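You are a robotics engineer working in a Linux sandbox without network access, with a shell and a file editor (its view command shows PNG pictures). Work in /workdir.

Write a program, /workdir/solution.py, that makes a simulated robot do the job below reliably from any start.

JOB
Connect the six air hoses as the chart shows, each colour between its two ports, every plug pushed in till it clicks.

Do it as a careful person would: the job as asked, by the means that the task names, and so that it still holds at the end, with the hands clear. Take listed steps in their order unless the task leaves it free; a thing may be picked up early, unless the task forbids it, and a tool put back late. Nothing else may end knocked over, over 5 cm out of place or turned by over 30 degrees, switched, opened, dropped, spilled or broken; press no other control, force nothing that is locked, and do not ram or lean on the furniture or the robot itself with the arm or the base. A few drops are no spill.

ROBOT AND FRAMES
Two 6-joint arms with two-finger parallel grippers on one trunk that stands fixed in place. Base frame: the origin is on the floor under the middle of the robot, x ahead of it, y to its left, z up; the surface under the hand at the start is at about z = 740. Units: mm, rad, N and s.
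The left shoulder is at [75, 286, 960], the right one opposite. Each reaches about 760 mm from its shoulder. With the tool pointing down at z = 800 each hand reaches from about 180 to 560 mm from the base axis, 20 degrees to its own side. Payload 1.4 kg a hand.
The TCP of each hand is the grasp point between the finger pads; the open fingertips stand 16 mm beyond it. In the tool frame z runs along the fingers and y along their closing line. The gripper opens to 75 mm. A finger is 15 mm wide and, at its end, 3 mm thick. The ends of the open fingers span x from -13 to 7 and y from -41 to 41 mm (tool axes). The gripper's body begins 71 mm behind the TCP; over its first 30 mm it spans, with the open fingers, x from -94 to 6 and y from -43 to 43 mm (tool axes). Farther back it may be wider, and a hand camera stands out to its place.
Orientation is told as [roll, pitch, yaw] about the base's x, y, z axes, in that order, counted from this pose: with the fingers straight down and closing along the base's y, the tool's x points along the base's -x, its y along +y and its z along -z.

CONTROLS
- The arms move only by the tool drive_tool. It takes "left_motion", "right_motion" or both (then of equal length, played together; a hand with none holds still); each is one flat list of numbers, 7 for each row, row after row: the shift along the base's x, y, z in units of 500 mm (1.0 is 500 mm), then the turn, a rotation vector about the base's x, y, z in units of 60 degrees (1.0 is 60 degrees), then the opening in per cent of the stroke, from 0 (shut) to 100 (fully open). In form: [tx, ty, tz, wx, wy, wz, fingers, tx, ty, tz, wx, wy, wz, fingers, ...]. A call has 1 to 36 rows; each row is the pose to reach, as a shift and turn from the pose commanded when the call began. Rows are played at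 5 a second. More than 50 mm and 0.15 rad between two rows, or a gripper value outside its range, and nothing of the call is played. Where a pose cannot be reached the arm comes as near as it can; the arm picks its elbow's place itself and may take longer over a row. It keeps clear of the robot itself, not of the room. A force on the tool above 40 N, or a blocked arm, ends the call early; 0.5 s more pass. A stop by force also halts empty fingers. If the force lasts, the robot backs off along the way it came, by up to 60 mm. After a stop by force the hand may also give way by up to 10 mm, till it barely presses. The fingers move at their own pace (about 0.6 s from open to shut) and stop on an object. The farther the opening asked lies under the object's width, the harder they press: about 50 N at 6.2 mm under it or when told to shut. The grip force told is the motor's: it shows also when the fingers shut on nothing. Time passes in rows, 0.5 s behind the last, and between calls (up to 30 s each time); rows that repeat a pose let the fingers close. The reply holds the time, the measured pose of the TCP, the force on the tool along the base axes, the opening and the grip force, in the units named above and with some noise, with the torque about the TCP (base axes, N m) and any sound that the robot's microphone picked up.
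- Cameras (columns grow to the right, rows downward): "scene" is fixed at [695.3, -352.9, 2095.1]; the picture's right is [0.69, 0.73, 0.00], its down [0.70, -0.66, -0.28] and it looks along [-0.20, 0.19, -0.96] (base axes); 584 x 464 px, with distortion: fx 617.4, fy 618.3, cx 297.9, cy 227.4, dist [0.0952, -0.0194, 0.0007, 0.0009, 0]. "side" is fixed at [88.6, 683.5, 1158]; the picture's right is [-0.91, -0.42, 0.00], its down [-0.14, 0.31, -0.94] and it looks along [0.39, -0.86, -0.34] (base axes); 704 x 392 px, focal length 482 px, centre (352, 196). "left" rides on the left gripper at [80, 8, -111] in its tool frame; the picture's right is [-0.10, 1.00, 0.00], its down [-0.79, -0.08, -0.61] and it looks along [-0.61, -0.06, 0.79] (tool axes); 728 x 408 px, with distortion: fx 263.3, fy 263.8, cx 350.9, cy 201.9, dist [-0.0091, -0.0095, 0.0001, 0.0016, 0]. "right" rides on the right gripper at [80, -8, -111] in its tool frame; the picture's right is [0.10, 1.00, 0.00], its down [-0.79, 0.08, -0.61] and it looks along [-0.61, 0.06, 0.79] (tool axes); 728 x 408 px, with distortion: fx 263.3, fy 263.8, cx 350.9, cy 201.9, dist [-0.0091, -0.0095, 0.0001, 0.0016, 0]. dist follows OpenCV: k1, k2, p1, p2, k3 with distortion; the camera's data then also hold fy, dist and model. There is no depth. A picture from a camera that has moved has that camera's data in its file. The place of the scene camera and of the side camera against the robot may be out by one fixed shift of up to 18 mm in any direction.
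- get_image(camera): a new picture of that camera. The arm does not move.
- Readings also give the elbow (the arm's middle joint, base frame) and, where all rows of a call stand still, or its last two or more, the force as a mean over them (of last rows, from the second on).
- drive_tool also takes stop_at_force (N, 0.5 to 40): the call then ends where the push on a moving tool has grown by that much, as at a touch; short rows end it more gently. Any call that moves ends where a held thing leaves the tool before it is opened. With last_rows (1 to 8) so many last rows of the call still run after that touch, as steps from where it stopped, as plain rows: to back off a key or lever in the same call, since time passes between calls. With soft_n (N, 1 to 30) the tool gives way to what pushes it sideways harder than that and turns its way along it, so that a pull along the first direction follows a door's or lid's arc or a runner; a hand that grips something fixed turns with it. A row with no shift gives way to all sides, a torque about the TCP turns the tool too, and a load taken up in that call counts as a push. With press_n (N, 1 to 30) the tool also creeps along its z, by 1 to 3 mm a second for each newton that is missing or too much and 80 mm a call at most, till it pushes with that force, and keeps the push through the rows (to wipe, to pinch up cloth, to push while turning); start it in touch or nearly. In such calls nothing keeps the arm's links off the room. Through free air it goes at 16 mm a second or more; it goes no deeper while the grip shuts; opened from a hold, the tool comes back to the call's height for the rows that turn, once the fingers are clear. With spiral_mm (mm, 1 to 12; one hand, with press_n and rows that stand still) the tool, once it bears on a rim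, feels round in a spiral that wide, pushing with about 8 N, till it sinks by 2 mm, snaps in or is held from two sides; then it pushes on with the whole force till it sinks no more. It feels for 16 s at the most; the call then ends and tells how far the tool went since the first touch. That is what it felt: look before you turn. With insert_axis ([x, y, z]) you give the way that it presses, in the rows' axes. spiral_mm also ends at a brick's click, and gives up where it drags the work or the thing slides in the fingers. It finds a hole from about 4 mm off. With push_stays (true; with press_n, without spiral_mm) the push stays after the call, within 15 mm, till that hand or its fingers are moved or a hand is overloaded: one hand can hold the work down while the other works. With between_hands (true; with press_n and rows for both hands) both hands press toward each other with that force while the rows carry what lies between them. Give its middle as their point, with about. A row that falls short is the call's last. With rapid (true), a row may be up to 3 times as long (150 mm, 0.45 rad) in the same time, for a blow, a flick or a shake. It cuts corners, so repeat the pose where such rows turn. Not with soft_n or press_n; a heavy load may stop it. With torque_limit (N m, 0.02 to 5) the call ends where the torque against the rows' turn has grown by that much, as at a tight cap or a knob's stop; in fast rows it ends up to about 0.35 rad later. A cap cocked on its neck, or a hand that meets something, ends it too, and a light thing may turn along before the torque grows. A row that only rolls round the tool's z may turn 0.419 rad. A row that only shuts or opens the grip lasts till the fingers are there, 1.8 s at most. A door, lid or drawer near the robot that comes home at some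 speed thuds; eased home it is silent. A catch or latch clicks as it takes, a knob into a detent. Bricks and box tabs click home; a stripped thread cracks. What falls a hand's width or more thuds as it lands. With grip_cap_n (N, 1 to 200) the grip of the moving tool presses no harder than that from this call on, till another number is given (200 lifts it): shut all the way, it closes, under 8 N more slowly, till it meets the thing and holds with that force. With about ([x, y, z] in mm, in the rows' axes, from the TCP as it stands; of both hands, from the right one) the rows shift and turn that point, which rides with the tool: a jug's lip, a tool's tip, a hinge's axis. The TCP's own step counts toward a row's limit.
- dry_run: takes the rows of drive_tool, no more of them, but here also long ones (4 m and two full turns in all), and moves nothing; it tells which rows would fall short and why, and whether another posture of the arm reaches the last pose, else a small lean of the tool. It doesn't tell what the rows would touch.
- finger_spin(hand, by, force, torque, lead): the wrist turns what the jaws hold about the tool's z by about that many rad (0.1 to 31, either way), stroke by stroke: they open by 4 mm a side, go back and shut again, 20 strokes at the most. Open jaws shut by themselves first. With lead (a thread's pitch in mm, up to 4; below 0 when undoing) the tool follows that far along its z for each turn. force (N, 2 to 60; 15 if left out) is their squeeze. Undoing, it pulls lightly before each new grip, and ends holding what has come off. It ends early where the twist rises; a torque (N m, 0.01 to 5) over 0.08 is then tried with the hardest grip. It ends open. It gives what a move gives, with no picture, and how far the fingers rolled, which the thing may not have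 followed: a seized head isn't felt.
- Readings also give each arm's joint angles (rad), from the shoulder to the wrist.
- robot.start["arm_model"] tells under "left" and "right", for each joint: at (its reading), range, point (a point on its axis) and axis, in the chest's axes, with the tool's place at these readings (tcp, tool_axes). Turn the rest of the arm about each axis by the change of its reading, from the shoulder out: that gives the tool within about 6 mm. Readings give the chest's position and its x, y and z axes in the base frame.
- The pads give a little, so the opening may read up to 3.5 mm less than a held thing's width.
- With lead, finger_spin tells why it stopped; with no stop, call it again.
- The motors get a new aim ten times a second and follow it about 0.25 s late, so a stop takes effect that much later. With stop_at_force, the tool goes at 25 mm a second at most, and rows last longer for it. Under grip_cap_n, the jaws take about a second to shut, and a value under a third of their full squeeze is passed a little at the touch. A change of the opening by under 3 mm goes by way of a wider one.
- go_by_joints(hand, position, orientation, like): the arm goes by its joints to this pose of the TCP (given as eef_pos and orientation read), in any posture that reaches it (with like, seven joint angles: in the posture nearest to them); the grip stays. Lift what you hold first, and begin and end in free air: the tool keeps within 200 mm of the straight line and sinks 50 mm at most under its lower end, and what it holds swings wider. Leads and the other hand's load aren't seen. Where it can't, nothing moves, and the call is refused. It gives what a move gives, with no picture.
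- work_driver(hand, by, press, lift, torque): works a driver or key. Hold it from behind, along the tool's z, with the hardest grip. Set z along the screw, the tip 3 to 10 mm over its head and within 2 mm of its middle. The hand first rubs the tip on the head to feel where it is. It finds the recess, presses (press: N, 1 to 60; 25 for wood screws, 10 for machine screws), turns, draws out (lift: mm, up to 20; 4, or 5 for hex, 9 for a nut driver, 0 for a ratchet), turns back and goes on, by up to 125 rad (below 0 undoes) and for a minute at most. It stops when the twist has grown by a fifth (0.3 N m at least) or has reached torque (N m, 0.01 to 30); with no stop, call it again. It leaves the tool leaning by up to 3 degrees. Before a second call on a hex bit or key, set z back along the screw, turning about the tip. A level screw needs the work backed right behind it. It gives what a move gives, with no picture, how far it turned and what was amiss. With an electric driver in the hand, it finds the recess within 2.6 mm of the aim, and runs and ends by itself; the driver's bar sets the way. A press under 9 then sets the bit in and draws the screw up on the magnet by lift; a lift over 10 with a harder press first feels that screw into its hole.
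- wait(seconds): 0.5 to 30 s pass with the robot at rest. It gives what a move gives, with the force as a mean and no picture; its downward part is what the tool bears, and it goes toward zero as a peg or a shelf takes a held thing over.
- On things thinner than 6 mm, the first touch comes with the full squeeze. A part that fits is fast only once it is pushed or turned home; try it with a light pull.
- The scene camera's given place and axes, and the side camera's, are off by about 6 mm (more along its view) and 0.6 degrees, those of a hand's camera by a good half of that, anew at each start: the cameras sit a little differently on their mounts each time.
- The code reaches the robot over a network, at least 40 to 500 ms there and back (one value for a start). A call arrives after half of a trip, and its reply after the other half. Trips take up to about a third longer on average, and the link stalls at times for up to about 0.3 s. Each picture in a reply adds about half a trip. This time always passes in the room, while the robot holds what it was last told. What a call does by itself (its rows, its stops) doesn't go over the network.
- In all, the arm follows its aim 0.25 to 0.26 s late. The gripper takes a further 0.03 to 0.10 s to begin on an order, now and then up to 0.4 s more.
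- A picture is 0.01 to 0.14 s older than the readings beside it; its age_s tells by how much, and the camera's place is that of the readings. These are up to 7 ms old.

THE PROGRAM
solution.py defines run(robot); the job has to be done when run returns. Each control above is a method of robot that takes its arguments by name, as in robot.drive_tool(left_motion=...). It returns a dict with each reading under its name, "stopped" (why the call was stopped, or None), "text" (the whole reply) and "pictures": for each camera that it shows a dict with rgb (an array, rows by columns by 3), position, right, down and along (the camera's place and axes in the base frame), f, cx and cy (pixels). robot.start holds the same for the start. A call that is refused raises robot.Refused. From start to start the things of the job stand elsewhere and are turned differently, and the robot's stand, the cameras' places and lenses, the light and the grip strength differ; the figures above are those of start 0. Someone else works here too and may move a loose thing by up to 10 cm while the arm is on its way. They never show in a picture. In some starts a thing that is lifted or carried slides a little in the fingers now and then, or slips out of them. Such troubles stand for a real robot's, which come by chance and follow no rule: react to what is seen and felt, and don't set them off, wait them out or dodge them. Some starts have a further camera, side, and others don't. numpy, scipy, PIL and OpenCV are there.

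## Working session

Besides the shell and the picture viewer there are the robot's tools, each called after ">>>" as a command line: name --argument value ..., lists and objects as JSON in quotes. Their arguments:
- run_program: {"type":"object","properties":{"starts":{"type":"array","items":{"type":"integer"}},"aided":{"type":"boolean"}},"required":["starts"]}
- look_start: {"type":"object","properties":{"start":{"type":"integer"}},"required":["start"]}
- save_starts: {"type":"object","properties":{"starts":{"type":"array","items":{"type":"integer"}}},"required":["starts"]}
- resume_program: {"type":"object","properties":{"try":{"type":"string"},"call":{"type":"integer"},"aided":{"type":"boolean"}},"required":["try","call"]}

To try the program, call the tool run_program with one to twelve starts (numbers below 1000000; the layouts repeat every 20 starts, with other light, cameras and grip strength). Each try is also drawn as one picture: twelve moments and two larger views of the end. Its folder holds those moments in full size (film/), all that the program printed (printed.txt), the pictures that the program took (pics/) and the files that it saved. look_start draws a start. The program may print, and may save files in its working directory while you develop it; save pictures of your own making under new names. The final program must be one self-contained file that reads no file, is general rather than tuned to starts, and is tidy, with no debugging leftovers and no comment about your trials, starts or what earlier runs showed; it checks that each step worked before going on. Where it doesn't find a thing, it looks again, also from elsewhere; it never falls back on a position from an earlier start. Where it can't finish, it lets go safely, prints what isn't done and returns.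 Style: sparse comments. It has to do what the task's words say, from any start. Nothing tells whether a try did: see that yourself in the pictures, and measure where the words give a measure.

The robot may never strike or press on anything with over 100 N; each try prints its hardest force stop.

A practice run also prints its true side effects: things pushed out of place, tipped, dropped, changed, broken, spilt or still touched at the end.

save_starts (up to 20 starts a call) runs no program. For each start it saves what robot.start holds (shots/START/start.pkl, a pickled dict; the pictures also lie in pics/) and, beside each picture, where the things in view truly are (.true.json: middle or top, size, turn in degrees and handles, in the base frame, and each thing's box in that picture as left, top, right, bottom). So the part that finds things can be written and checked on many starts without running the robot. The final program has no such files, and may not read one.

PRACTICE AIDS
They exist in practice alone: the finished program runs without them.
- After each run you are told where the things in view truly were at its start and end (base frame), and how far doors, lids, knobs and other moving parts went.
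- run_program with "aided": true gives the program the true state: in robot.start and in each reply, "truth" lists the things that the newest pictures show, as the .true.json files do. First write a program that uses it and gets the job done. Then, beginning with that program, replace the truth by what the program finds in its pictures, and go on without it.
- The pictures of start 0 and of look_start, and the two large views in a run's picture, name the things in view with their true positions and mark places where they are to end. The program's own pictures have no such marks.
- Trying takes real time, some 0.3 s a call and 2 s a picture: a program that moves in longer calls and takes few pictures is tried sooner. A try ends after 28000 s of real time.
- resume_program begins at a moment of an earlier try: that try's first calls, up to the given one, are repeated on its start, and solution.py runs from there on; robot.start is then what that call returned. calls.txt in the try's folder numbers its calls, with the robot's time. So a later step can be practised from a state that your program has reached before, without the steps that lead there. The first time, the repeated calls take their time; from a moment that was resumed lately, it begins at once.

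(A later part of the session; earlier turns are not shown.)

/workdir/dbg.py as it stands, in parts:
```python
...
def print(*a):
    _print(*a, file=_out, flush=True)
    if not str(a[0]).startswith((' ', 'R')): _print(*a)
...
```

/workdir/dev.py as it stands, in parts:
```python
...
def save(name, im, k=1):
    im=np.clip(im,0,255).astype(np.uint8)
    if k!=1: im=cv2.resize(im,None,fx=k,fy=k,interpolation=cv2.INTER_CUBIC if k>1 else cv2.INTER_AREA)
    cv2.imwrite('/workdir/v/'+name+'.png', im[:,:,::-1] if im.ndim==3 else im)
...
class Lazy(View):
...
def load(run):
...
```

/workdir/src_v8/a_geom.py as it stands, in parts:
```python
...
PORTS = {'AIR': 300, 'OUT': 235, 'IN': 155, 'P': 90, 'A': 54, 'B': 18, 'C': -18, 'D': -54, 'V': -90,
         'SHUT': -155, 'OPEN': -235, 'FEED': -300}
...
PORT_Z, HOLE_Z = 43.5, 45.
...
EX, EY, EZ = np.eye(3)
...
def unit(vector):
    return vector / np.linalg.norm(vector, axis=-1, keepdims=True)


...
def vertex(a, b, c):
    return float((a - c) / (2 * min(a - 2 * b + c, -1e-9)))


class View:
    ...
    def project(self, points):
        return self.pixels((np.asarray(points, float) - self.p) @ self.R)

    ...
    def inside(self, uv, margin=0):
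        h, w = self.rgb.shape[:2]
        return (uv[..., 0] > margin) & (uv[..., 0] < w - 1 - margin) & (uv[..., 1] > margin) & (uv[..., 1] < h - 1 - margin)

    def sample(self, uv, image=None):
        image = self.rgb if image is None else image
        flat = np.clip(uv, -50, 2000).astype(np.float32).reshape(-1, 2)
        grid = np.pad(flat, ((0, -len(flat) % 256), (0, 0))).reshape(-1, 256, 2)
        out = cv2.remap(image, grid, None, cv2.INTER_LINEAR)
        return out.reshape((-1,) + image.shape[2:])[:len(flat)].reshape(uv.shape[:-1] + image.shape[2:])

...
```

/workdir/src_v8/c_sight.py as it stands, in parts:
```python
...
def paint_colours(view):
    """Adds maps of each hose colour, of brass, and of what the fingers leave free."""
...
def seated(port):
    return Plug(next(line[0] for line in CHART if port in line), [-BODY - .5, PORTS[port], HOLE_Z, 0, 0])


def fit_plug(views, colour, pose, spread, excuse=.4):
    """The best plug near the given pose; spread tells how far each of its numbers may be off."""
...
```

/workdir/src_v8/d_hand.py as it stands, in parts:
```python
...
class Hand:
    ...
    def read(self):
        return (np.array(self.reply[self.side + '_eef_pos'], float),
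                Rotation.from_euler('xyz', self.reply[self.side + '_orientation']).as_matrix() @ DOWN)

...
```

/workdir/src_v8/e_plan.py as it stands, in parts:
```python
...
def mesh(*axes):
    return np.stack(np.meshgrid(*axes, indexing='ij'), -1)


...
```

>>> resume_program --try "027_start142" --call 791 --aided true

```text
start 142: the program ran to its end; ended at 1123 s after 77 calls; force stops 0; side effects: none; picture: runs/028_start142/film.png
truly, at the start (base frame, mm): red air hose middle [302.0, 236.0, 747.0]; red hose plug middle [389.0, 166.0, 753.0], turned -112.0 degrees; red hose plug middle [409.0, 219.0, 748.0], turned -117.0 degrees; blue air hose middle [391.0, 239.0, 744.0]; blue hose plug middle [500.0, 209.0, 747.0], turned -87.0 degrees; blue hose plug middle [495.0, 280.0, 747.0], turned -89.0 degrees; black air hose middle [378.0, 127.0, 744.0]; black hose plug middle [468.0, 61.0, 747.0], turned -108.0 degrees; black hose plug middle [490.0, 127.0, 747.0], turned -108.0 degrees; blue air hose middle [347.0, -27.0, 744.0]; blue hose plug middle [457.0, -6.0, 747.0], turned -98.0 degrees; blue hose plug middle [448.0, -76.0, 747.0], turned -98.0 degrees; black air hose middle [390.0, -148.0, 744.0]; black hose plug middle [498.0, -120.0, 747.0], turned -94.0 degrees; black hose plug middle [494.0, -189.0, 747.0], turned -94.0 degrees; yellow air hose middle [298.0, -273.0, 744.0]
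truly, at the end (base frame, mm): red air hose middle [440.0, 185.0, 775.0]; red hose plug middle [534.0, 90.0, 785.0], turned -90.0 degrees; red hose plug middle [534.0, 299.0, 785.0], turned -87.0 degrees; blue air hose middle [439.0, 158.0, 768.0]; blue hose plug middle [534.0, 55.0, 785.0], turned -93.0 degrees; blue hose plug middle [534.0, 235.0, 784.0], turned -91.0 degrees; black air hose middle [433.0, 86.0, 764.0]; black hose plug middle [534.0, 18.0, 785.0], turned -91.0 degrees; black hose plug middle [534.0, 155.0, 785.0], turned -89.0 degrees; blue air hose middle [446.0, -144.0, 772.0]; blue hose plug middle [534.0, -19.0, 785.0], turned -86.0 degrees; blue hose plug middle [534.0, -235.0, 784.0], turned -89.0 degrees; black air hose middle [443.0, -142.0, 772.0]; black hose plug middle [534.0, -55.0, 785.0], turned -88.0 degrees; black hose plug middle [533.0, -155.0, 785.0], turned -89.0 degrees; yellow air hose middle [442.0, -185.0, 773.0]
  1.2] 12.2 False False
d 5 f 23 [([534.0, -235.0, 784.0], -89.0)] tcp [ -29.44 -235.18   56.75] [-20.6  -0.5   7.4] 12.2 False False
d 5 f 0 [([534.0, -235.0, 784.0], -89.0)] tcp [ -30.27 -235.71   56.09] [0.2 1.  5.8] 12.2 False False
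d 3 f -4 [([534.0, -235.0, 784.0], -89.0)] tcp [ -30.39 -235.3    55.58] [-1.2  0.   3.1] 12.2 False False
d 1 f -8 [([534.0, -235.0, 784.0], -89.0)] tcp [ -30.67 -235.34   55.36] [4.7 1.2 5.2] 12.2 False False
d -1 f -10 [([534.0, -235.0, 784.0], -89.0)] tcp [ -30.44 -235.71   55.48] [4.3 0.2 4.8] 12.2 False False
d -3 f -12 [([533.0, -235.0, 783.0], -88.0)] tcp [ -30.83 -235.25   54.99] [7.3 0.9 5. ] 12.2 False False
d -5 f -12 [([533.0, -235.0, 783.0], -89.0)] tcp [ -30.74 -235.61   54.9 ] [5.7 0.  5.8] 12.2 False False
d -7 f -12 [([533.0, -235.0, 783.0], -88.0)] tcp [ -30.57 -235.66   54.56] [7.4 1.1 6.8] 12.2 False False
d -9 f -12 [([533.0, -235.0, 783.0], -88.0)] tcp [ -31.06 -235.68   54.24] [ 9.5 -0.1  4.2] 12.2 False False
d -11 f -12 [([533.0, -235.0, 783.0], -88.0)] tcp [ -30.84 -235.76   53.93] [10.3  0.   0.4] 12.2 False False
d -13 f -12 [([533.0, -235.0, 783.0], -88.0)] tcp [ -31.06 -235.79   53.56] [11.3 -0.4  0. ] 12.2 False False
d -15 f -12 [([533.0, -235.0, 783.0], -88.0)] tcp [ -31.41 -235.67   53.23] [12.8 -0.1  0.8] 12.2 False False
d -17 f -12 [([533.0, -235.0, 783.0], -88.0)] tcp [ -31.77 -235.66   53.15] [15.1  0.1  0.1] 12.2 False False
d -9 f 0 [([532.0, -235.0, 784.0], -89.0)] tcp [ -32.01 -235.18   55.87] [ 5.7  0.9 -1.3] 12.2 False False
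d -5 f 5 [([532.0, -235.0, 785.0], -90.0)] tcp [ -32.07 -235.63   56.85] [-0.8 -0.7 -0.6] 12.2 False False
d -3 f 8 [([532.0, -235.0, 785.0], -90.0)] tcp [ -31.9  -235.74   57.72] [-6.6 -1.8  0.4] 12.2 False False
d -1 f 10 [([532.0, -235.0, 785.0], -90.0)] tcp [ -31.91 -235.47   57.54] [-6.6 -0.3  0.3] 12.2 False False
d 1 f 12 [([532.0, -235.0, 785.0], -90.0)] tcp [ -31.79 -235.56   58.4 ] [-12.   -1.5   0.6] 12.2 False False
d 3 f 15 [([534.0, -235.0, 785.0], -90.0)] tcp [ -29.9  -235.27   58.18] [-8.5  0.8  5.9] 12.2 False False
d 5 f 18 [([534.0, -235.0, 785.0], -90.0)] tcp [ -29.57 -235.54   58.49] [-18.2  -1.9   3.2] 12.2 False False
d 5 f 23 [([534.0, -235.0, 785.0], -90.0)] tcp [ -29.4  -235.42   58.15] [-21.7  -0.6   7.6] 12.2 False False
d 5 f 0 [([534.0, -235.0, 784.0], -89.0)] tcp [ -30.12 -235.94   56.85] [-1.3 -0.5  6.6] 12.2 False False
released [([534.0, -235.0, 784.0], -89.0)] tcp [ -29.73 -235.84   55.2 ] [-2.6 -0.1  0.9] 24.2 False False
```

```bash
cd /workdir; cat src/*.py dbg.py > solution.py; cp -r src src_v8; head -12 runs/028_start142/printed.txt | cut -c1-200; grep -c heard runs/028_start142/debug.txt
```

```text
start [([530.0, -235.0, 784.0], -88.0)] tcp [-127.68 -173.22  159.19] [-3.9  0.1 -1.2] 0.0 False False
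above [([530.0, -235.0, 784.0], -88.0)] tcp [ -46.56 -231.12   98.37] [-3.9 -0.2 -0.1] 24.0 False False
near [([530.0, -235.0, 784.0], -88.0)] tcp [ -33.6  -235.78   69.89] [-2.9  0.2 -0.6] 24.0 False False
on [([530.0, -235.0, 784.0], -88.0)] tcp [ -33.1  -235.55   56.61] [-0.2  0.5  0.6] 24.0 False False
gripped [([530.0, -235.0, 784.0], -89.0)] tcp [ -33.28 -235.76   56.42] [-0.7 -0.7  1.6] 12.2 False False
d 1 f 5 [([530.0, -235.0, 784.0], -89.0)] tcp [ -33.07 -235.61   56.54] [-6.8 -0.9 -1.8] 12.2 False False
d 2 f 10 [([530.0, -235.0, 784.0], -89.0)] tcp [ -33.23 -235.58   56.66] [-6.  -0.5 -0.3] 12.2 False False
d 3 f 15 [([531.0, -235.0, 784.0], -89.0)] tcp [ -32.4  -235.18   56.91] [-13.6  -1.    1.2] 12.2 False False
d 5 f 23 [([534.0, -235.0, 784.0], -89.0)] tcp [ -29.44 -235.18   56.75] [-20.6  -0.5   7.4] 12.2 False False
d 5 f 0 [([534.0, -235.0, 784.0], -89.0)] tcp [ -30.27 -235.71   56.09] [0.2 1.  5.8] 12.2 False False
d 3 f -4 [([534.0, -235.0, 784.0], -89.0)] tcp [ -30.39 -235.3    55.58] [-1.2  0.   3.1] 12.2 False False
d 1 f -8 [([534.0, -235.0, 784.0], -89.0)] tcp [ -30.67 -235.34   55.36] [4.7 1.2 5.2] 12.2 False False
0
```

```bash
cd /workdir; cat > depth0.py <<'E'
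exec(open('dev.py').read())
import os
runs=sorted(os.path.basename(d) for pat in ('014','015','019','025','027') for d in glob.glob('runs/%s_start*'%pat))
store={}
for run in runs:
    if run in('019_start86','014_start60'): continue
    V=load(run)[-8:]
    store[run]=[v.log for v in V]
    V=[paint_colours(v) for v in V]
    out=[]
    for port in PORTS:
        f=fit_plug([v for v in V if v.placed and abs(v.p[1]-PORTS[port])<230], seated(port).colour, seated(port).pose,[4,.7,.7,.04,.03])
        out.append(f.p[0])
    print('%-13s'%run,' '.join('%6.1f'%x for x in out),flush=True)
pickle.dump(store,open('ends.pkl','wb'))
print(' '*13,' '.join('%6s'%p for p in PORTS))
E
python depth0.py
```

```text
014_start61    -13.1  -14.9  -13.2  -14.1  -14.3  -15.6  -14.4  -15.7  -14.2  -15.6  -14.5  -13.3
014_start62    -14.9  -15.2  -12.5  -14.2  -14.8  -16.2  -14.3  -15.4  -14.0  -15.3  -14.8  -12.9
014_start65    -12.8  -14.9  -12.5  -13.8  -14.3  -15.1  -14.4  -15.8  -14.2  -15.1  -14.4  -13.3
014_start70    -12.9  -15.3  -12.9  -13.7  -14.5  -15.5  -14.5  -14.8  -14.1  -14.9  -14.1  -13.1
014_start73    -13.2  -15.5  -12.0  -13.8  -14.2  -15.6  -14.8  -14.6  -14.4  -15.6  -14.3  -13.3
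014_start75    -13.2  -15.0  -15.3  -14.2  -14.6  -15.1  -14.8  -14.4  -14.1  -15.9  -14.0  -12.8
014_start76    -12.9  -14.7  -14.1  -13.8  -14.6  -14.7  -14.5  -15.0  -14.4  -14.8  -14.7  -13.1
014_start78    -13.5  -14.9  -13.3  -13.7  -14.7  -14.9  -14.3  -14.8  -14.5  -15.9  -15.0  -13.0
014_start79    -13.0  -14.8  -12.5  -14.5  -14.2  -13.7  -14.4  -13.9  -14.4  -15.8  -14.1  -12.8
015_start100   -13.6  -15.2  -14.4  -14.0  -14.4  -15.2  -14.6  -15.5  -15.9  -15.0  -14.5  -12.9
015_start102   -12.7  -15.7  -11.4  -13.6  -14.2  -11.5  -13.7  -14.1  -14.1  -16.1  -14.2  -12.7
015_start118   -13.4  -15.2  -12.4  -14.0  -14.7  -14.6  -14.6  -15.8  -14.2  -16.0  -14.4  -12.9
015_start80    -12.8  -14.9  -16.9  -13.9  -14.5  -15.3  -14.3  -16.0  -13.8  -16.1  -13.7  -13.1
015_start81    -13.2  -15.5  -13.0  -13.5  -14.3  -16.0  -14.6  -16.1  -14.3  -15.8  -14.5  -13.2
015_start82    -13.2  -15.4  -12.9  -14.0  -14.5  -12.9  -14.4  -16.3  -14.3  -15.3  -14.3  -13.3
015_start90    -13.2  -14.6  -14.5  -13.9  -14.4  -14.4  -14.3  -15.4  -14.1  -15.7  -14.4  -13.4
015_start93    -12.7  -14.6  -12.9  -13.9  -14.4  -11.5  -14.1  -14.8  -14.1  -15.8  -14.4  -12.5
015_start95    -13.4  -14.8  -13.1  -14.0  -14.3  -15.2  -14.6  -15.3  -14.3  -15.1  -14.2  -12.9
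015_start98    -12.9  -14.7  -12.5  -13.7  -14.7  -14.2  -14.8  -14.9  -14.1  -15.4  -14.7  -13.7
019_start83    -13.0  -15.1  -12.6  -13.9  -14.5  -15.7  -14.5  -15.0  -14.0  -15.3  -14.8  -13.5
019_start84    -13.4  -15.0  -14.1  -14.1  -14.4  -16.1  -14.4  -15.5  -14.0  -15.5  -14.5  -13.3
019_start85    -12.7  -15.3  -13.4  -13.4  -13.6  -11.4  -13.8  -13.5  -13.9  -15.1  -13.6  -12.6
019_start87    -13.1  -14.5  -12.7  -13.8  -14.6  -14.5  -14.4  -15.7  -14.3  -15.6  -14.3  -13.1
019_start88    -13.1  -15.0  -14.5  -13.8  -14.5  -14.7  -14.4  -15.5  -14.3  -14.7  -14.1  -13.2
019_start89    -13.1  -15.2  -12.5  -14.0  -14.5  -11.4  -14.4  -15.4  -14.1  -15.3  -14.7  -13.0
019_start91    -12.8  -14.5  -14.0  -13.5  -14.1  -12.1  -14.3  -14.6  -13.7  -15.6  -14.3  -13.0
019_start92    -13.0  -14.9  -12.6  -13.6  -13.8  -11.9  -14.1  -15.0  -14.0  -16.5  -14.7  -12.8
019_start94    -13.1  -14.8  -13.7  -13.6  -14.2  -15.0  -14.8  -16.2  -14.3  -15.7  -14.7  -13.1
025_start106   -12.6  -15.1  -13.0  -13.6  -14.2  -11.8  -14.1  -15.1  -13.7  -15.0  -14.3  -12.7
025_start116   -13.2  -15.3  -13.1  -14.1  -14.4  -11.5  -14.9  -14.8  -14.4  -14.9  -14.4  -13.3
025_start117   -13.1  -14.8  -13.1  -14.1  -14.9  -11.6  -14.6  -15.7  -14.3  -15.2  -14.6  -13.2
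025_start119   -13.2  -15.1  -15.0  -13.9  -14.7  -14.7  -14.4  -15.3  -14.3  -15.0  -14.7  -12.9
025_start120   -13.0  -15.0  -13.2  -14.0  -15.0  -16.3  -15.0  -15.7  -14.2  -14.8  -15.6  -13.3
025_start138   -13.0  -15.6  -13.0  -14.1  -15.0  -11.5  -14.9  -15.5  -14.4  -14.8  -14.3  -13.2
025_start86    -12.8  -15.1  -12.5  -14.2  -14.5  -12.4  -14.7  -16.6  -14.7  -15.8  -14.4  -13.5
025_start96    -12.8  -15.4  -13.4  -14.3  -14.7  -16.1  -14.9  -15.8  -14.6  -14.8  -14.4  -13.2
025_start97    -13.0  -15.0  -12.0  -14.2  -14.5  -11.9  -14.6  -15.8  -14.1  -17.1  -14.4  -12.9
025_start99    -12.8  -14.8  -13.1  -14.2  -14.3  -17.0  -14.4  -15.9  -14.3  -15.0  -14.4  -13.0
027_start105   -13.3  -14.3  -12.9  -13.7  -14.2  -16.5  -14.4  -15.8  -14.5  -16.7  -14.6  -12.8
027_start121   -13.4  -15.1  -12.6  -13.9  -13.7  -16.4  -15.0  -16.4  -13.9  -15.6  -14.5  -13.5
027_start122   -13.3  -14.4  -14.4  -14.0  -14.6  -16.5  -14.1  -15.5  -14.2  -14.7  -14.6  -13.2
027_start133   -12.6  -15.2  -13.2  -13.7  -14.2  -11.5  -14.4  -15.4  -14.3  -16.0  -14.5  -12.9
027_start135   -13.3  -14.7  -13.1  -14.0  -14.6  -12.2  -14.9  -14.4  -14.5  -16.1  -14.2  -13.1
027_start140   -13.1  -14.1  -14.8  -13.5  -14.2  -14.6  -15.0  -14.6  -14.1  -15.1  -14.5  -13.3
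027_start142   -13.1  -15.4  -13.9  -14.1  -14.8  -15.3  -14.7  -15.5  -13.9  -15.9  -17.8  -12.4
027_start158   -13.4  -15.4  -14.3  -14.0  -14.7  -15.9  -14.8  -15.1  -14.0  -15.4  -14.3  -13.0
027_start160   -13.5  -15.2  -14.9  -14.2  -14.5  -14.5  -14.6  -15.5  -14.3  -16.4  -14.7  -12.8
027_start178   -12.8  -14.9  -13.0  -13.6  -14.5  -14.5  -14.9  -15.3  -14.1  -15.2  -13.9  -12.4
                 AIR    OUT     IN      P      A      B      C      D      V   SHUT   OPEN   FEED
```

```bash
cd /workdir; cat > depth1.py <<'E'
exec(open('dev.py').read())
store=pickle.load(open('ends.pkl','rb'))
def views_of(run):
    out=[]
    for l in store[run]:
        v=Lazy.__new__(Lazy); v.__dict__.update(l['view']); v.log=l; out.append(paint_colours(v))
    return out
def strip(v,port,xs=np.arange(-56,4,.5),ws=np.arange(-12,12.1,.5)):
    c=np.array([-33,PORTS[port],HOLE_Z]); side=unit(np.cross(EX,c-v.p))
    uv=v.project(np.array([0,PORTS[port],HOLE_Z])+xs[None,:,None]*EX+ws[:,None,None]*side)
    return v.sample(uv), v.sample(uv,v.free)*v.inside(uv)
if __name__=='__main__':
    rows=[]
    for run in sys.argv[1:]:
        V=views_of(run)
        for port in ('AIR','IN','B','D','SHUT','OPEN','FEED'):
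            ims=[]
            for v in V:
                if abs(v.p[1]-PORTS[port])<230:
                    im,fr=strip(v,port)
                    if fr[20:30,30:70].min()>.9:
                        im=im*1.3; im[:3,(56-33)*2]=255; ims.append(im)
            ims=(ims+[np.zeros((49,120,3))]*5)[:5]
            rows.append(np.hstack(ims))
    n=len(rows)//2
    save('a',np.hstack([np.vstack(rows[:n]),np.vstack(rows[n:])]),1.3)
E
python depth1.py 027_start142 027_start160 025_start116 015_start80
```

```text
(no output)
```

View /workdir/v/a.png

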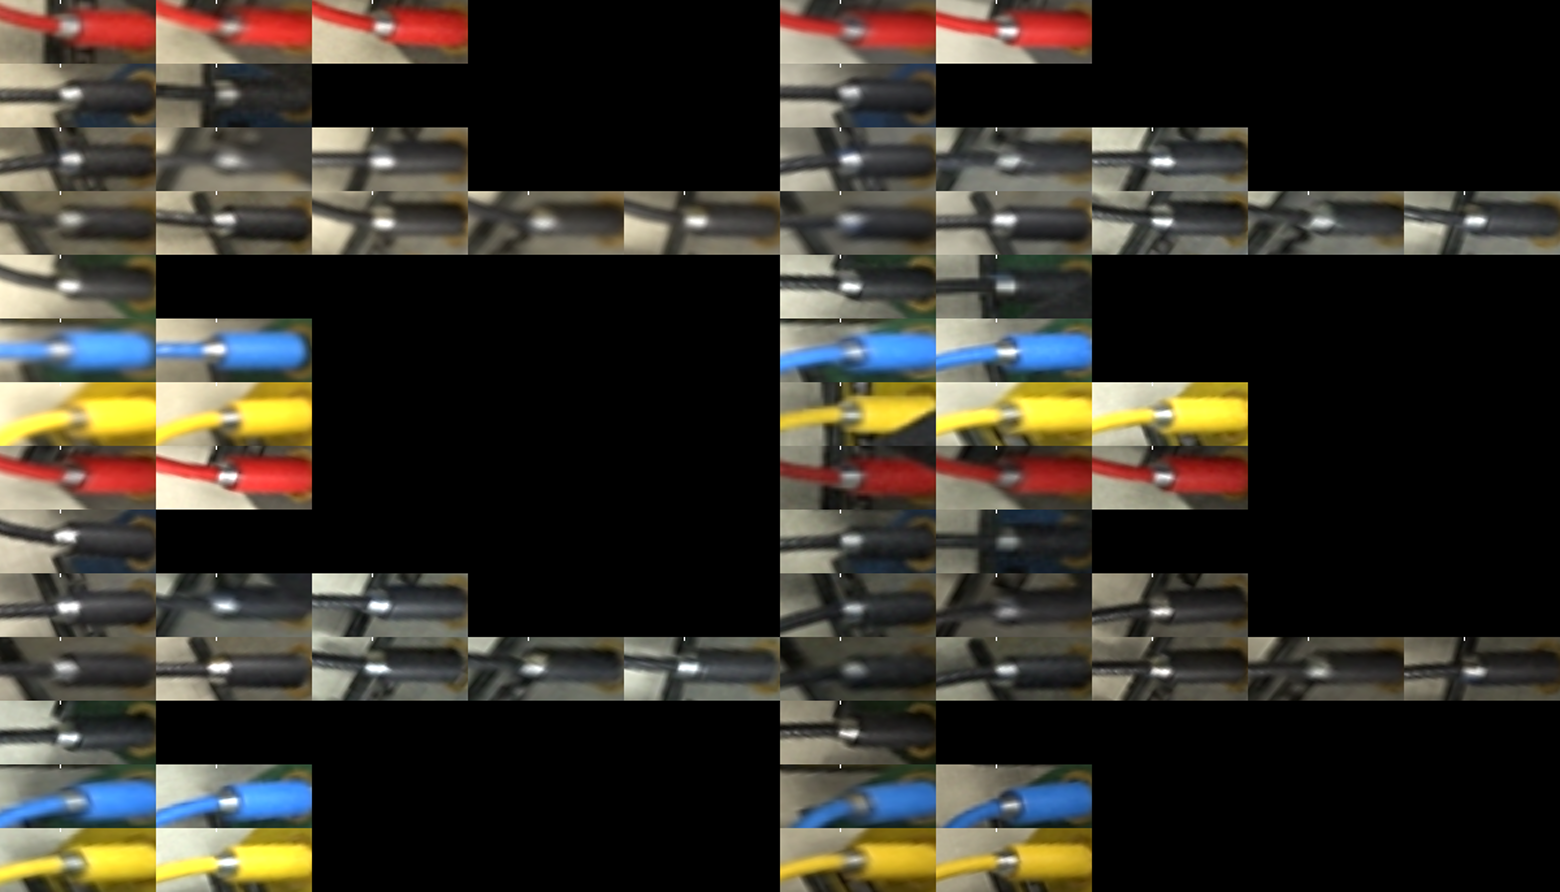

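```bash
cd /workdir; cat > depth2.py <<'E'
exec(open('depth1.py').read().split("if __name__")[0])
def collar_x(views, port, r=4., dbg=False):
    xs = np.arange(-48, -19, .5)
    total, weight = 0, 0
    for view in views:
        ray = np.array([-33, PORTS[port], HOLE_Z]) - view.p
        side = unit(np.cross(EX, ray))
        facing = np.cross(EX, side)
        facing *= -np.sign(facing @ ray)
        uv = view.project([0, PORTS[port], HOLE_Z] + r * facing + xs[:, None, None] * EX + np.array([-1.5, 0, 1.5])[:, None] * side)
        if view.placed and abs(ray[1]) < 230 and (view.sample(uv, view.free) * view.inside(uv)).min() > .9:
            w = (np.linalg.norm(ray[1:]) / (ray @ ray) * 400) ** 2
            pale = view.sample(uv).min(2).mean(1)
            total, weight = total + w * pale / pale.mean(), weight + w
    if not weight: return np.nan, 0
    prof = -ndimage.gaussian_laplace(total / weight, 5, mode='nearest') * 25
    k = 8 + prof[8:-8].argmax()
    return xs[k] + .5 * vertex(*prof[k-1:k+2]), prof[k]
if __name__=='__main__':
    A=[];S=[]
    for run in store:
        V=views_of(run)
        out=np.array([collar_x(V,p) for p in PORTS]); A.append(out[:,0]); S.append(out[:,1])
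        print('%-13s'%run,' '.join('%6.1f'%x for x in out[:,0]),flush=True)
    print(' '*13,' '.join('%6s'%p for p in PORTS))
    A=np.array(A); print(np.nanmedian(A,0)); print(np.nanstd(A,0)); print(np.percentile(S,[0,10,50],axis=0))
E
python depth2.py
```

```text
014_start61    -31.1  -31.7  -32.0  -31.7  -31.5  -31.6  -32.0  -31.7  -31.5  -32.1  -31.6  -32.1
014_start62    -33.2  -31.8  -31.9  -31.7  -32.1  -31.8  -32.1  -31.3  -31.3  -32.1  -31.6  -31.3
014_start65    -31.3  -31.7  -31.8  -31.2  -31.5  -31.8  -32.0  -32.1  -31.4  -31.3  -31.5  -32.0
014_start70    -31.3  -31.9  -32.0  -31.7  -32.6  -31.9  -32.1  -31.5  -31.7  -31.8  -31.7  -31.4
014_start73    -31.6  -31.7  -31.9  -31.5  -31.4  -31.5  -32.3  -32.3  -31.7  -31.7  -31.5  -30.8
014_start75    -31.3  -31.7  -32.9  -31.6  -31.4  -32.4  -32.1  -33.6  -31.5  -32.7  -31.2  -31.0
014_start76    -31.6  -31.6  -32.1  -31.5  -31.6  -31.6  -32.0  -32.0  -32.0  -32.1  -31.5  -31.7
014_start78    -31.8  -31.6  -32.7  -31.4  -32.2  -31.6  -31.8  -32.8  -32.4  -34.4  -32.3  -31.0
014_start79    -31.5  -31.6  -32.4  -31.3  -31.8  -31.8  -31.6  -31.5  -31.9  -31.9  -31.3  -31.5
015_start100   -31.8  -31.3  -32.2  -31.3  -31.6  -32.2  -32.6  -31.7  -33.1  -32.2  -43.9  -31.5
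015_start102   -31.0  -33.6  -31.7  -31.9  -31.4  -31.8  -32.2  -31.6  -31.7  -31.9  -31.4  -31.1
015_start118   -31.9  -31.7  -31.9  -31.5  -32.5  -31.7  -31.6  -31.8  -31.6  -31.7  -31.5  -31.7
015_start80    -31.7  -31.3  -31.8  -31.3  -32.0  -31.8  -32.8  -31.9  -29.9  -32.2  -41.6  -31.2
015_start81    -31.4  -32.7  -31.6  -31.7  -31.7  -31.7  -31.9  -32.0  -31.9  -32.2  -30.5  -31.9
015_start82    -31.8  -32.2  -32.0  -32.0  -31.7  -31.9  -31.9  -31.5  -31.8  -31.7  -31.2  -31.3
015_start90    -31.4  -31.5  -32.1  -31.8  -31.6  -32.3  -31.7  -31.5  -31.5  -32.0  -31.6  -31.7
015_start93    -31.0  -32.1  -31.5  -31.8  -32.0  -31.7  -32.8  -31.8  -31.4  -32.2  -31.7  -31.5
015_start95    -31.4  -31.5  -32.0  -31.5  -31.4  -31.8  -33.3  -32.4  -31.8  -33.5  -31.1  -31.4
015_start98    -31.3  -32.0  -32.5  -31.7  -32.4  -31.8  -32.9  -33.3  -31.9  -31.5  -31.3  -31.5
019_start83    -31.2  -31.6  -31.9  -31.9  -32.0  -31.9  -31.6  -31.7  -31.7  -31.6  -31.6  -31.9
019_start84    -31.6  -31.7  -31.7  -31.5  -31.4  -31.6  -31.7  -31.5  -31.4  -31.2  -31.5  -31.6
019_start85    -31.6  -32.1  -31.8  -31.6  -31.8  -31.4  -31.8  -31.5  -31.7  -31.8  -31.2  -31.6
019_start87    -31.7  -31.7  -31.7  -31.5  -32.0  -31.6  -31.7  -31.7  -31.2  -31.5  -31.7  -31.1
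019_start88    -31.2  -31.3  -31.5  -31.6  -31.2  -31.8  -32.0  -31.6  -31.2  -31.6  -31.3  -31.6
019_start89    -31.1  -31.9  -31.5  -31.6  -31.9  -31.7  -31.5  -31.6  -31.6  -31.3  -31.6  -31.6
019_start91    -31.8  -31.9  -31.9  -31.5  -31.9  -31.6  -31.7  -31.4  -31.7  -32.2  -30.9  -31.2
019_start92    -31.8  -31.2  -32.1  -31.4  -31.3  -31.9  -31.2  -31.9  -31.8  -31.6  -32.0  -31.5
019_start94    -31.3  -31.8  -31.3  -31.8  -31.6  -32.0  -31.7  -31.7  -31.8  -32.2  -32.3  -31.6
025_start106   -30.9  -31.9  -31.9  -31.7  -31.6  -31.7  -31.7  -31.5  -31.2  -31.3  -31.2  -31.4
025_start116   -31.1  -31.7  -31.9  -31.3  -31.8  -31.7  -32.1  -31.8  -31.4  -32.0  -31.7  -31.6
025_start117   -31.2  -31.8  -31.7  -31.7  -32.0  -31.6  -31.6  -31.7  -31.5  -31.4  -31.7  -31.7
025_start119   -31.5  -31.4  -32.0  -31.1  -31.4  -31.6  -31.6  -31.6  -31.6  -31.5  -31.6  -31.6
025_start120   -31.4  -31.4  -32.5  -31.5  -32.9  -31.7  -33.3  -31.6  -31.9  -31.6  -31.9  -31.6
025_start138   -31.2  -31.9  -32.9  -31.6  -32.4  -31.7  -32.5  -31.6  -31.6  -31.6  -31.5  -31.6
025_start86    -31.8  -31.7  -31.9  -31.7  -31.6  -32.0  -31.9  -31.6  -32.0  -32.0  -31.4  -31.7
025_start96    -31.6  -32.0  -32.4  -32.8  -32.2  -32.3  -31.6  -31.7  -31.6  -31.4  -31.3  -31.5
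025_start97    -31.7  -31.4  -31.7  -31.6  -32.2  -31.7  -31.8  -31.9  -31.7  -31.3  -31.7  -31.6
025_start99    -32.1  -31.8  -31.9  -31.7  -31.5  -31.7  -31.6  -31.7  -31.6  -32.5  -31.5  -31.1
027_start105   -31.4  -31.7  -32.3  -31.7  -31.8  -31.5  -31.6  -31.4  -31.6  -31.8  -31.9  -31.7
027_start121   -31.5  -32.2  -31.8  -31.5  -31.9  -31.5  -32.7  -31.8  -31.4  -32.7  -31.3  -32.1
027_start122   -32.0  -31.4  -31.7  -31.8  -31.9  -31.4  -31.8  -32.9  -31.7  -31.2  -31.3  -31.5
027_start133   -31.3  -32.0  -31.7  -31.5  -31.9  -31.8  -32.8  -32.7  -31.6  -31.8  -31.8  -31.4
027_start135   -31.0  -31.4  -31.9  -31.7  -32.0  -31.5  -32.3  -31.6  -31.7  -33.3  -30.6  -31.7
027_start140   -30.7  -30.5  -32.8  -31.4  -31.8  -32.4  -44.4  -31.9  -32.4  -33.2  -31.4  -32.0
027_start142   -32.0  -32.7  -31.7  -31.8  -31.3  -31.4  -32.9  -31.4  -32.0  -32.5  -36.2  -30.0
027_start158   -31.2  -31.7  -32.4  -31.4  -32.3  -31.4  -32.6  -31.7  -31.4  -31.6  -31.7  -31.7
027_start160   -31.2  -31.7  -33.0  -33.2  -31.5  -33.2  -32.1  -34.3  -31.4  -33.1  -31.1  -31.3
027_start178   -31.2  -31.7  -33.2  -31.6  -32.4  -31.4  -32.3  -32.0  -31.5  -31.8  -30.9  -30.8
                 AIR    OUT     IN      P      A      B      C      D      V   SHUT   OPEN   FEED
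[-31.42 -31.71 -31.91 -31.6  -31.8  -31.73 -31.97 -31.72 -31.64 -31.84 -31.51 -31.54]
[0.4  0.45 0.42 0.34 0.38 0.32 1.83 0.59 0.41 0.65 2.37 0.37]
[[0.21 0.13 0.35 0.34 0.23 0.4  0.13 0.38 0.14 0.3  0.04 0.16]
 [0.35 0.26 0.45 0.38 0.28 0.43 0.3  0.42 0.23 0.38 0.17 0.24]
 [0.42 0.33 0.53 0.44 0.34 0.49 0.36 0.47 0.29 0.49 0.29 0.32]]
```

```bash
cd /workdir; grep -l "depths" runs/*/debug.txt; grep -h "stands out" runs/*/debug.txt; cat > depth3.py <<'E'
exec(open('depth1.py').read().split("if __name__")[0])
COLLAR_X=-31.6
def standing_out(views, port, prior=.004, gap=6):
    out, aside = np.arange(-3, 11, .25), np.arange(-3, 3.1, .5)
    home = np.array([COLLAR_X, PORTS[port], HOLE_Z])
    total, weight = np.zeros((len(out), len(aside))), .01
    for view in views:
        ray = home - view.p
        facing = -unit(ray * [0, 1, 1])
        collars = home + 4 * facing + mesh(-out, aside, [0])[:, :, 0]
        probes = np.array([x * EX + w * np.cross(EX, facing) for x in (0, -gap, gap) for w in (-1.8, 0, 1.8)])
        uv = view.project(collars + probes[:, None, None])
        if view.placed and (view.sample(uv, view.free) * view.inside(uv)).min() > .9:
            pale = view.sample(uv).min(-1).reshape(3, 3, *total.shape).mean(1)
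            share = (400 * np.linalg.norm(ray[1:]) / (ray @ ray)) ** 2
            total, weight = total + share * (pale[0] - pale[1:].max(0)) / pale.mean(), weight + share
    score = ndimage.gaussian_filter1d(total / weight, 6, 0, mode='nearest') - prior * aside ** 2
    return out[score.max(1).argmax()], score.max(), aside[score.max(0).argmax()]
if __name__=='__main__':
    A=[];S=[]
    for run in store:
        V=views_of(run)
        out=np.array([standing_out(V,p,.02) for p in PORTS]); A.append(out[:,0]); S.append(out[:,1])
        if (out[:,0]>1.2).any() or (out[:,0]<-1).any(): print('%-13s'%run,' '.join('%6.1f'%x for x in out[:,0]),flush=True)
    print(' '*13,' '.join('%6s'%p for p in PORTS))
    A=np.array(A); print(np.nanmedian(A,0)); print(np.nanstd(A,0)); print(np.percentile(S,[0,10,50],axis=0))
E
python depth3.py
```

```text
runs/007_start1/debug.txt
runs/009_start22/debug.txt
runs/012_start40/debug.txt
014_start62      2.0   -0.2   -0.2    0.0    0.2   -0.2   -0.2   -0.5   -0.2    0.0   -0.5   -0.2
014_start75     -0.2    0.0    0.8   -0.2   -0.8    0.5    0.0    1.5    0.2    0.0   -0.2   -0.2
014_start78      0.2   -0.2    0.2   -0.5    0.5   -0.2    0.0    1.0    0.5    2.0    0.2   -0.5
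015_start100    -0.2   -0.8    0.2   -0.5    0.0    0.0    0.5   -0.2    2.0    0.0   -2.0    0.5
015_start102     0.2    1.8   -0.2    0.2    0.0   -0.2    0.2   -0.2    0.0   -0.2   -0.5   -0.2
015_start80      0.0   -0.5   -0.2   -0.5    0.2   -0.2    0.8    0.0    0.2    0.0   -2.2    0.0
015_start81     -0.2    1.0   -0.5   -0.2    0.0   -0.2    0.0    0.0    0.0    0.2   -1.2    0.8
015_start95      0.0   -0.5   -0.2   -0.2   -0.2   -0.2    1.2    0.2    0.2    0.5   -0.5   -0.2
015_start98     -0.2    0.0    0.0   -0.2    0.8    0.0    1.0    1.5    0.0   -0.5    0.0    0.0
025_start120     0.0   -0.2    0.0   -0.2    1.0   -0.5    1.2   -0.2    0.8    0.0    0.8    0.0
027_start122     0.5   -0.5   -0.2    0.2    0.0   -0.5    0.0    1.2   -0.2   -0.2   -0.8   -0.2
027_start135    -0.2   -0.2   -0.2    0.0    0.2   -0.2    0.8   -0.2    0.2    1.2   -0.8   -0.2
027_start140    -0.8   -1.0    0.5   -0.2   -0.2    0.5    1.2    0.2    0.8    0.2   -0.2    0.5
027_start142     0.5    1.0    0.0    0.0   -0.2   -0.2    0.8    0.0    0.0    0.8    4.5   -1.0
027_start160    -0.5    0.0    0.5    1.5   -0.5    1.0    0.2    2.5   -0.2    0.2   -0.5    0.2
027_start178    -0.5   -0.2    0.5   -0.2    0.5   -0.5    0.5    0.0   -0.2   -0.5   -1.0   -1.2
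                 AIR    OUT     IN      P      A      B      C      D      V   SHUT   OPEN   FEED
[-0.25 -0.25 -0.25 -0.25  0.   -0.25  0.   -0.25  0.   -0.25 -0.25  0.  ]
[0.46 0.44 0.32 0.34 0.37 0.29 0.44 0.6  0.38 0.5  0.87 0.39]
[[0.42 0.52 0.72 0.62 0.53 0.75 0.51 0.75 0.42 0.72 0.53 0.36]
 [0.6  0.58 0.78 0.7  0.56 0.8  0.59 0.78 0.48 0.75 0.57 0.43]
 [0.69 0.62 0.87 0.81 0.65 0.89 0.68 0.87 0.56 0.89 0.63 0.5 ]]
```

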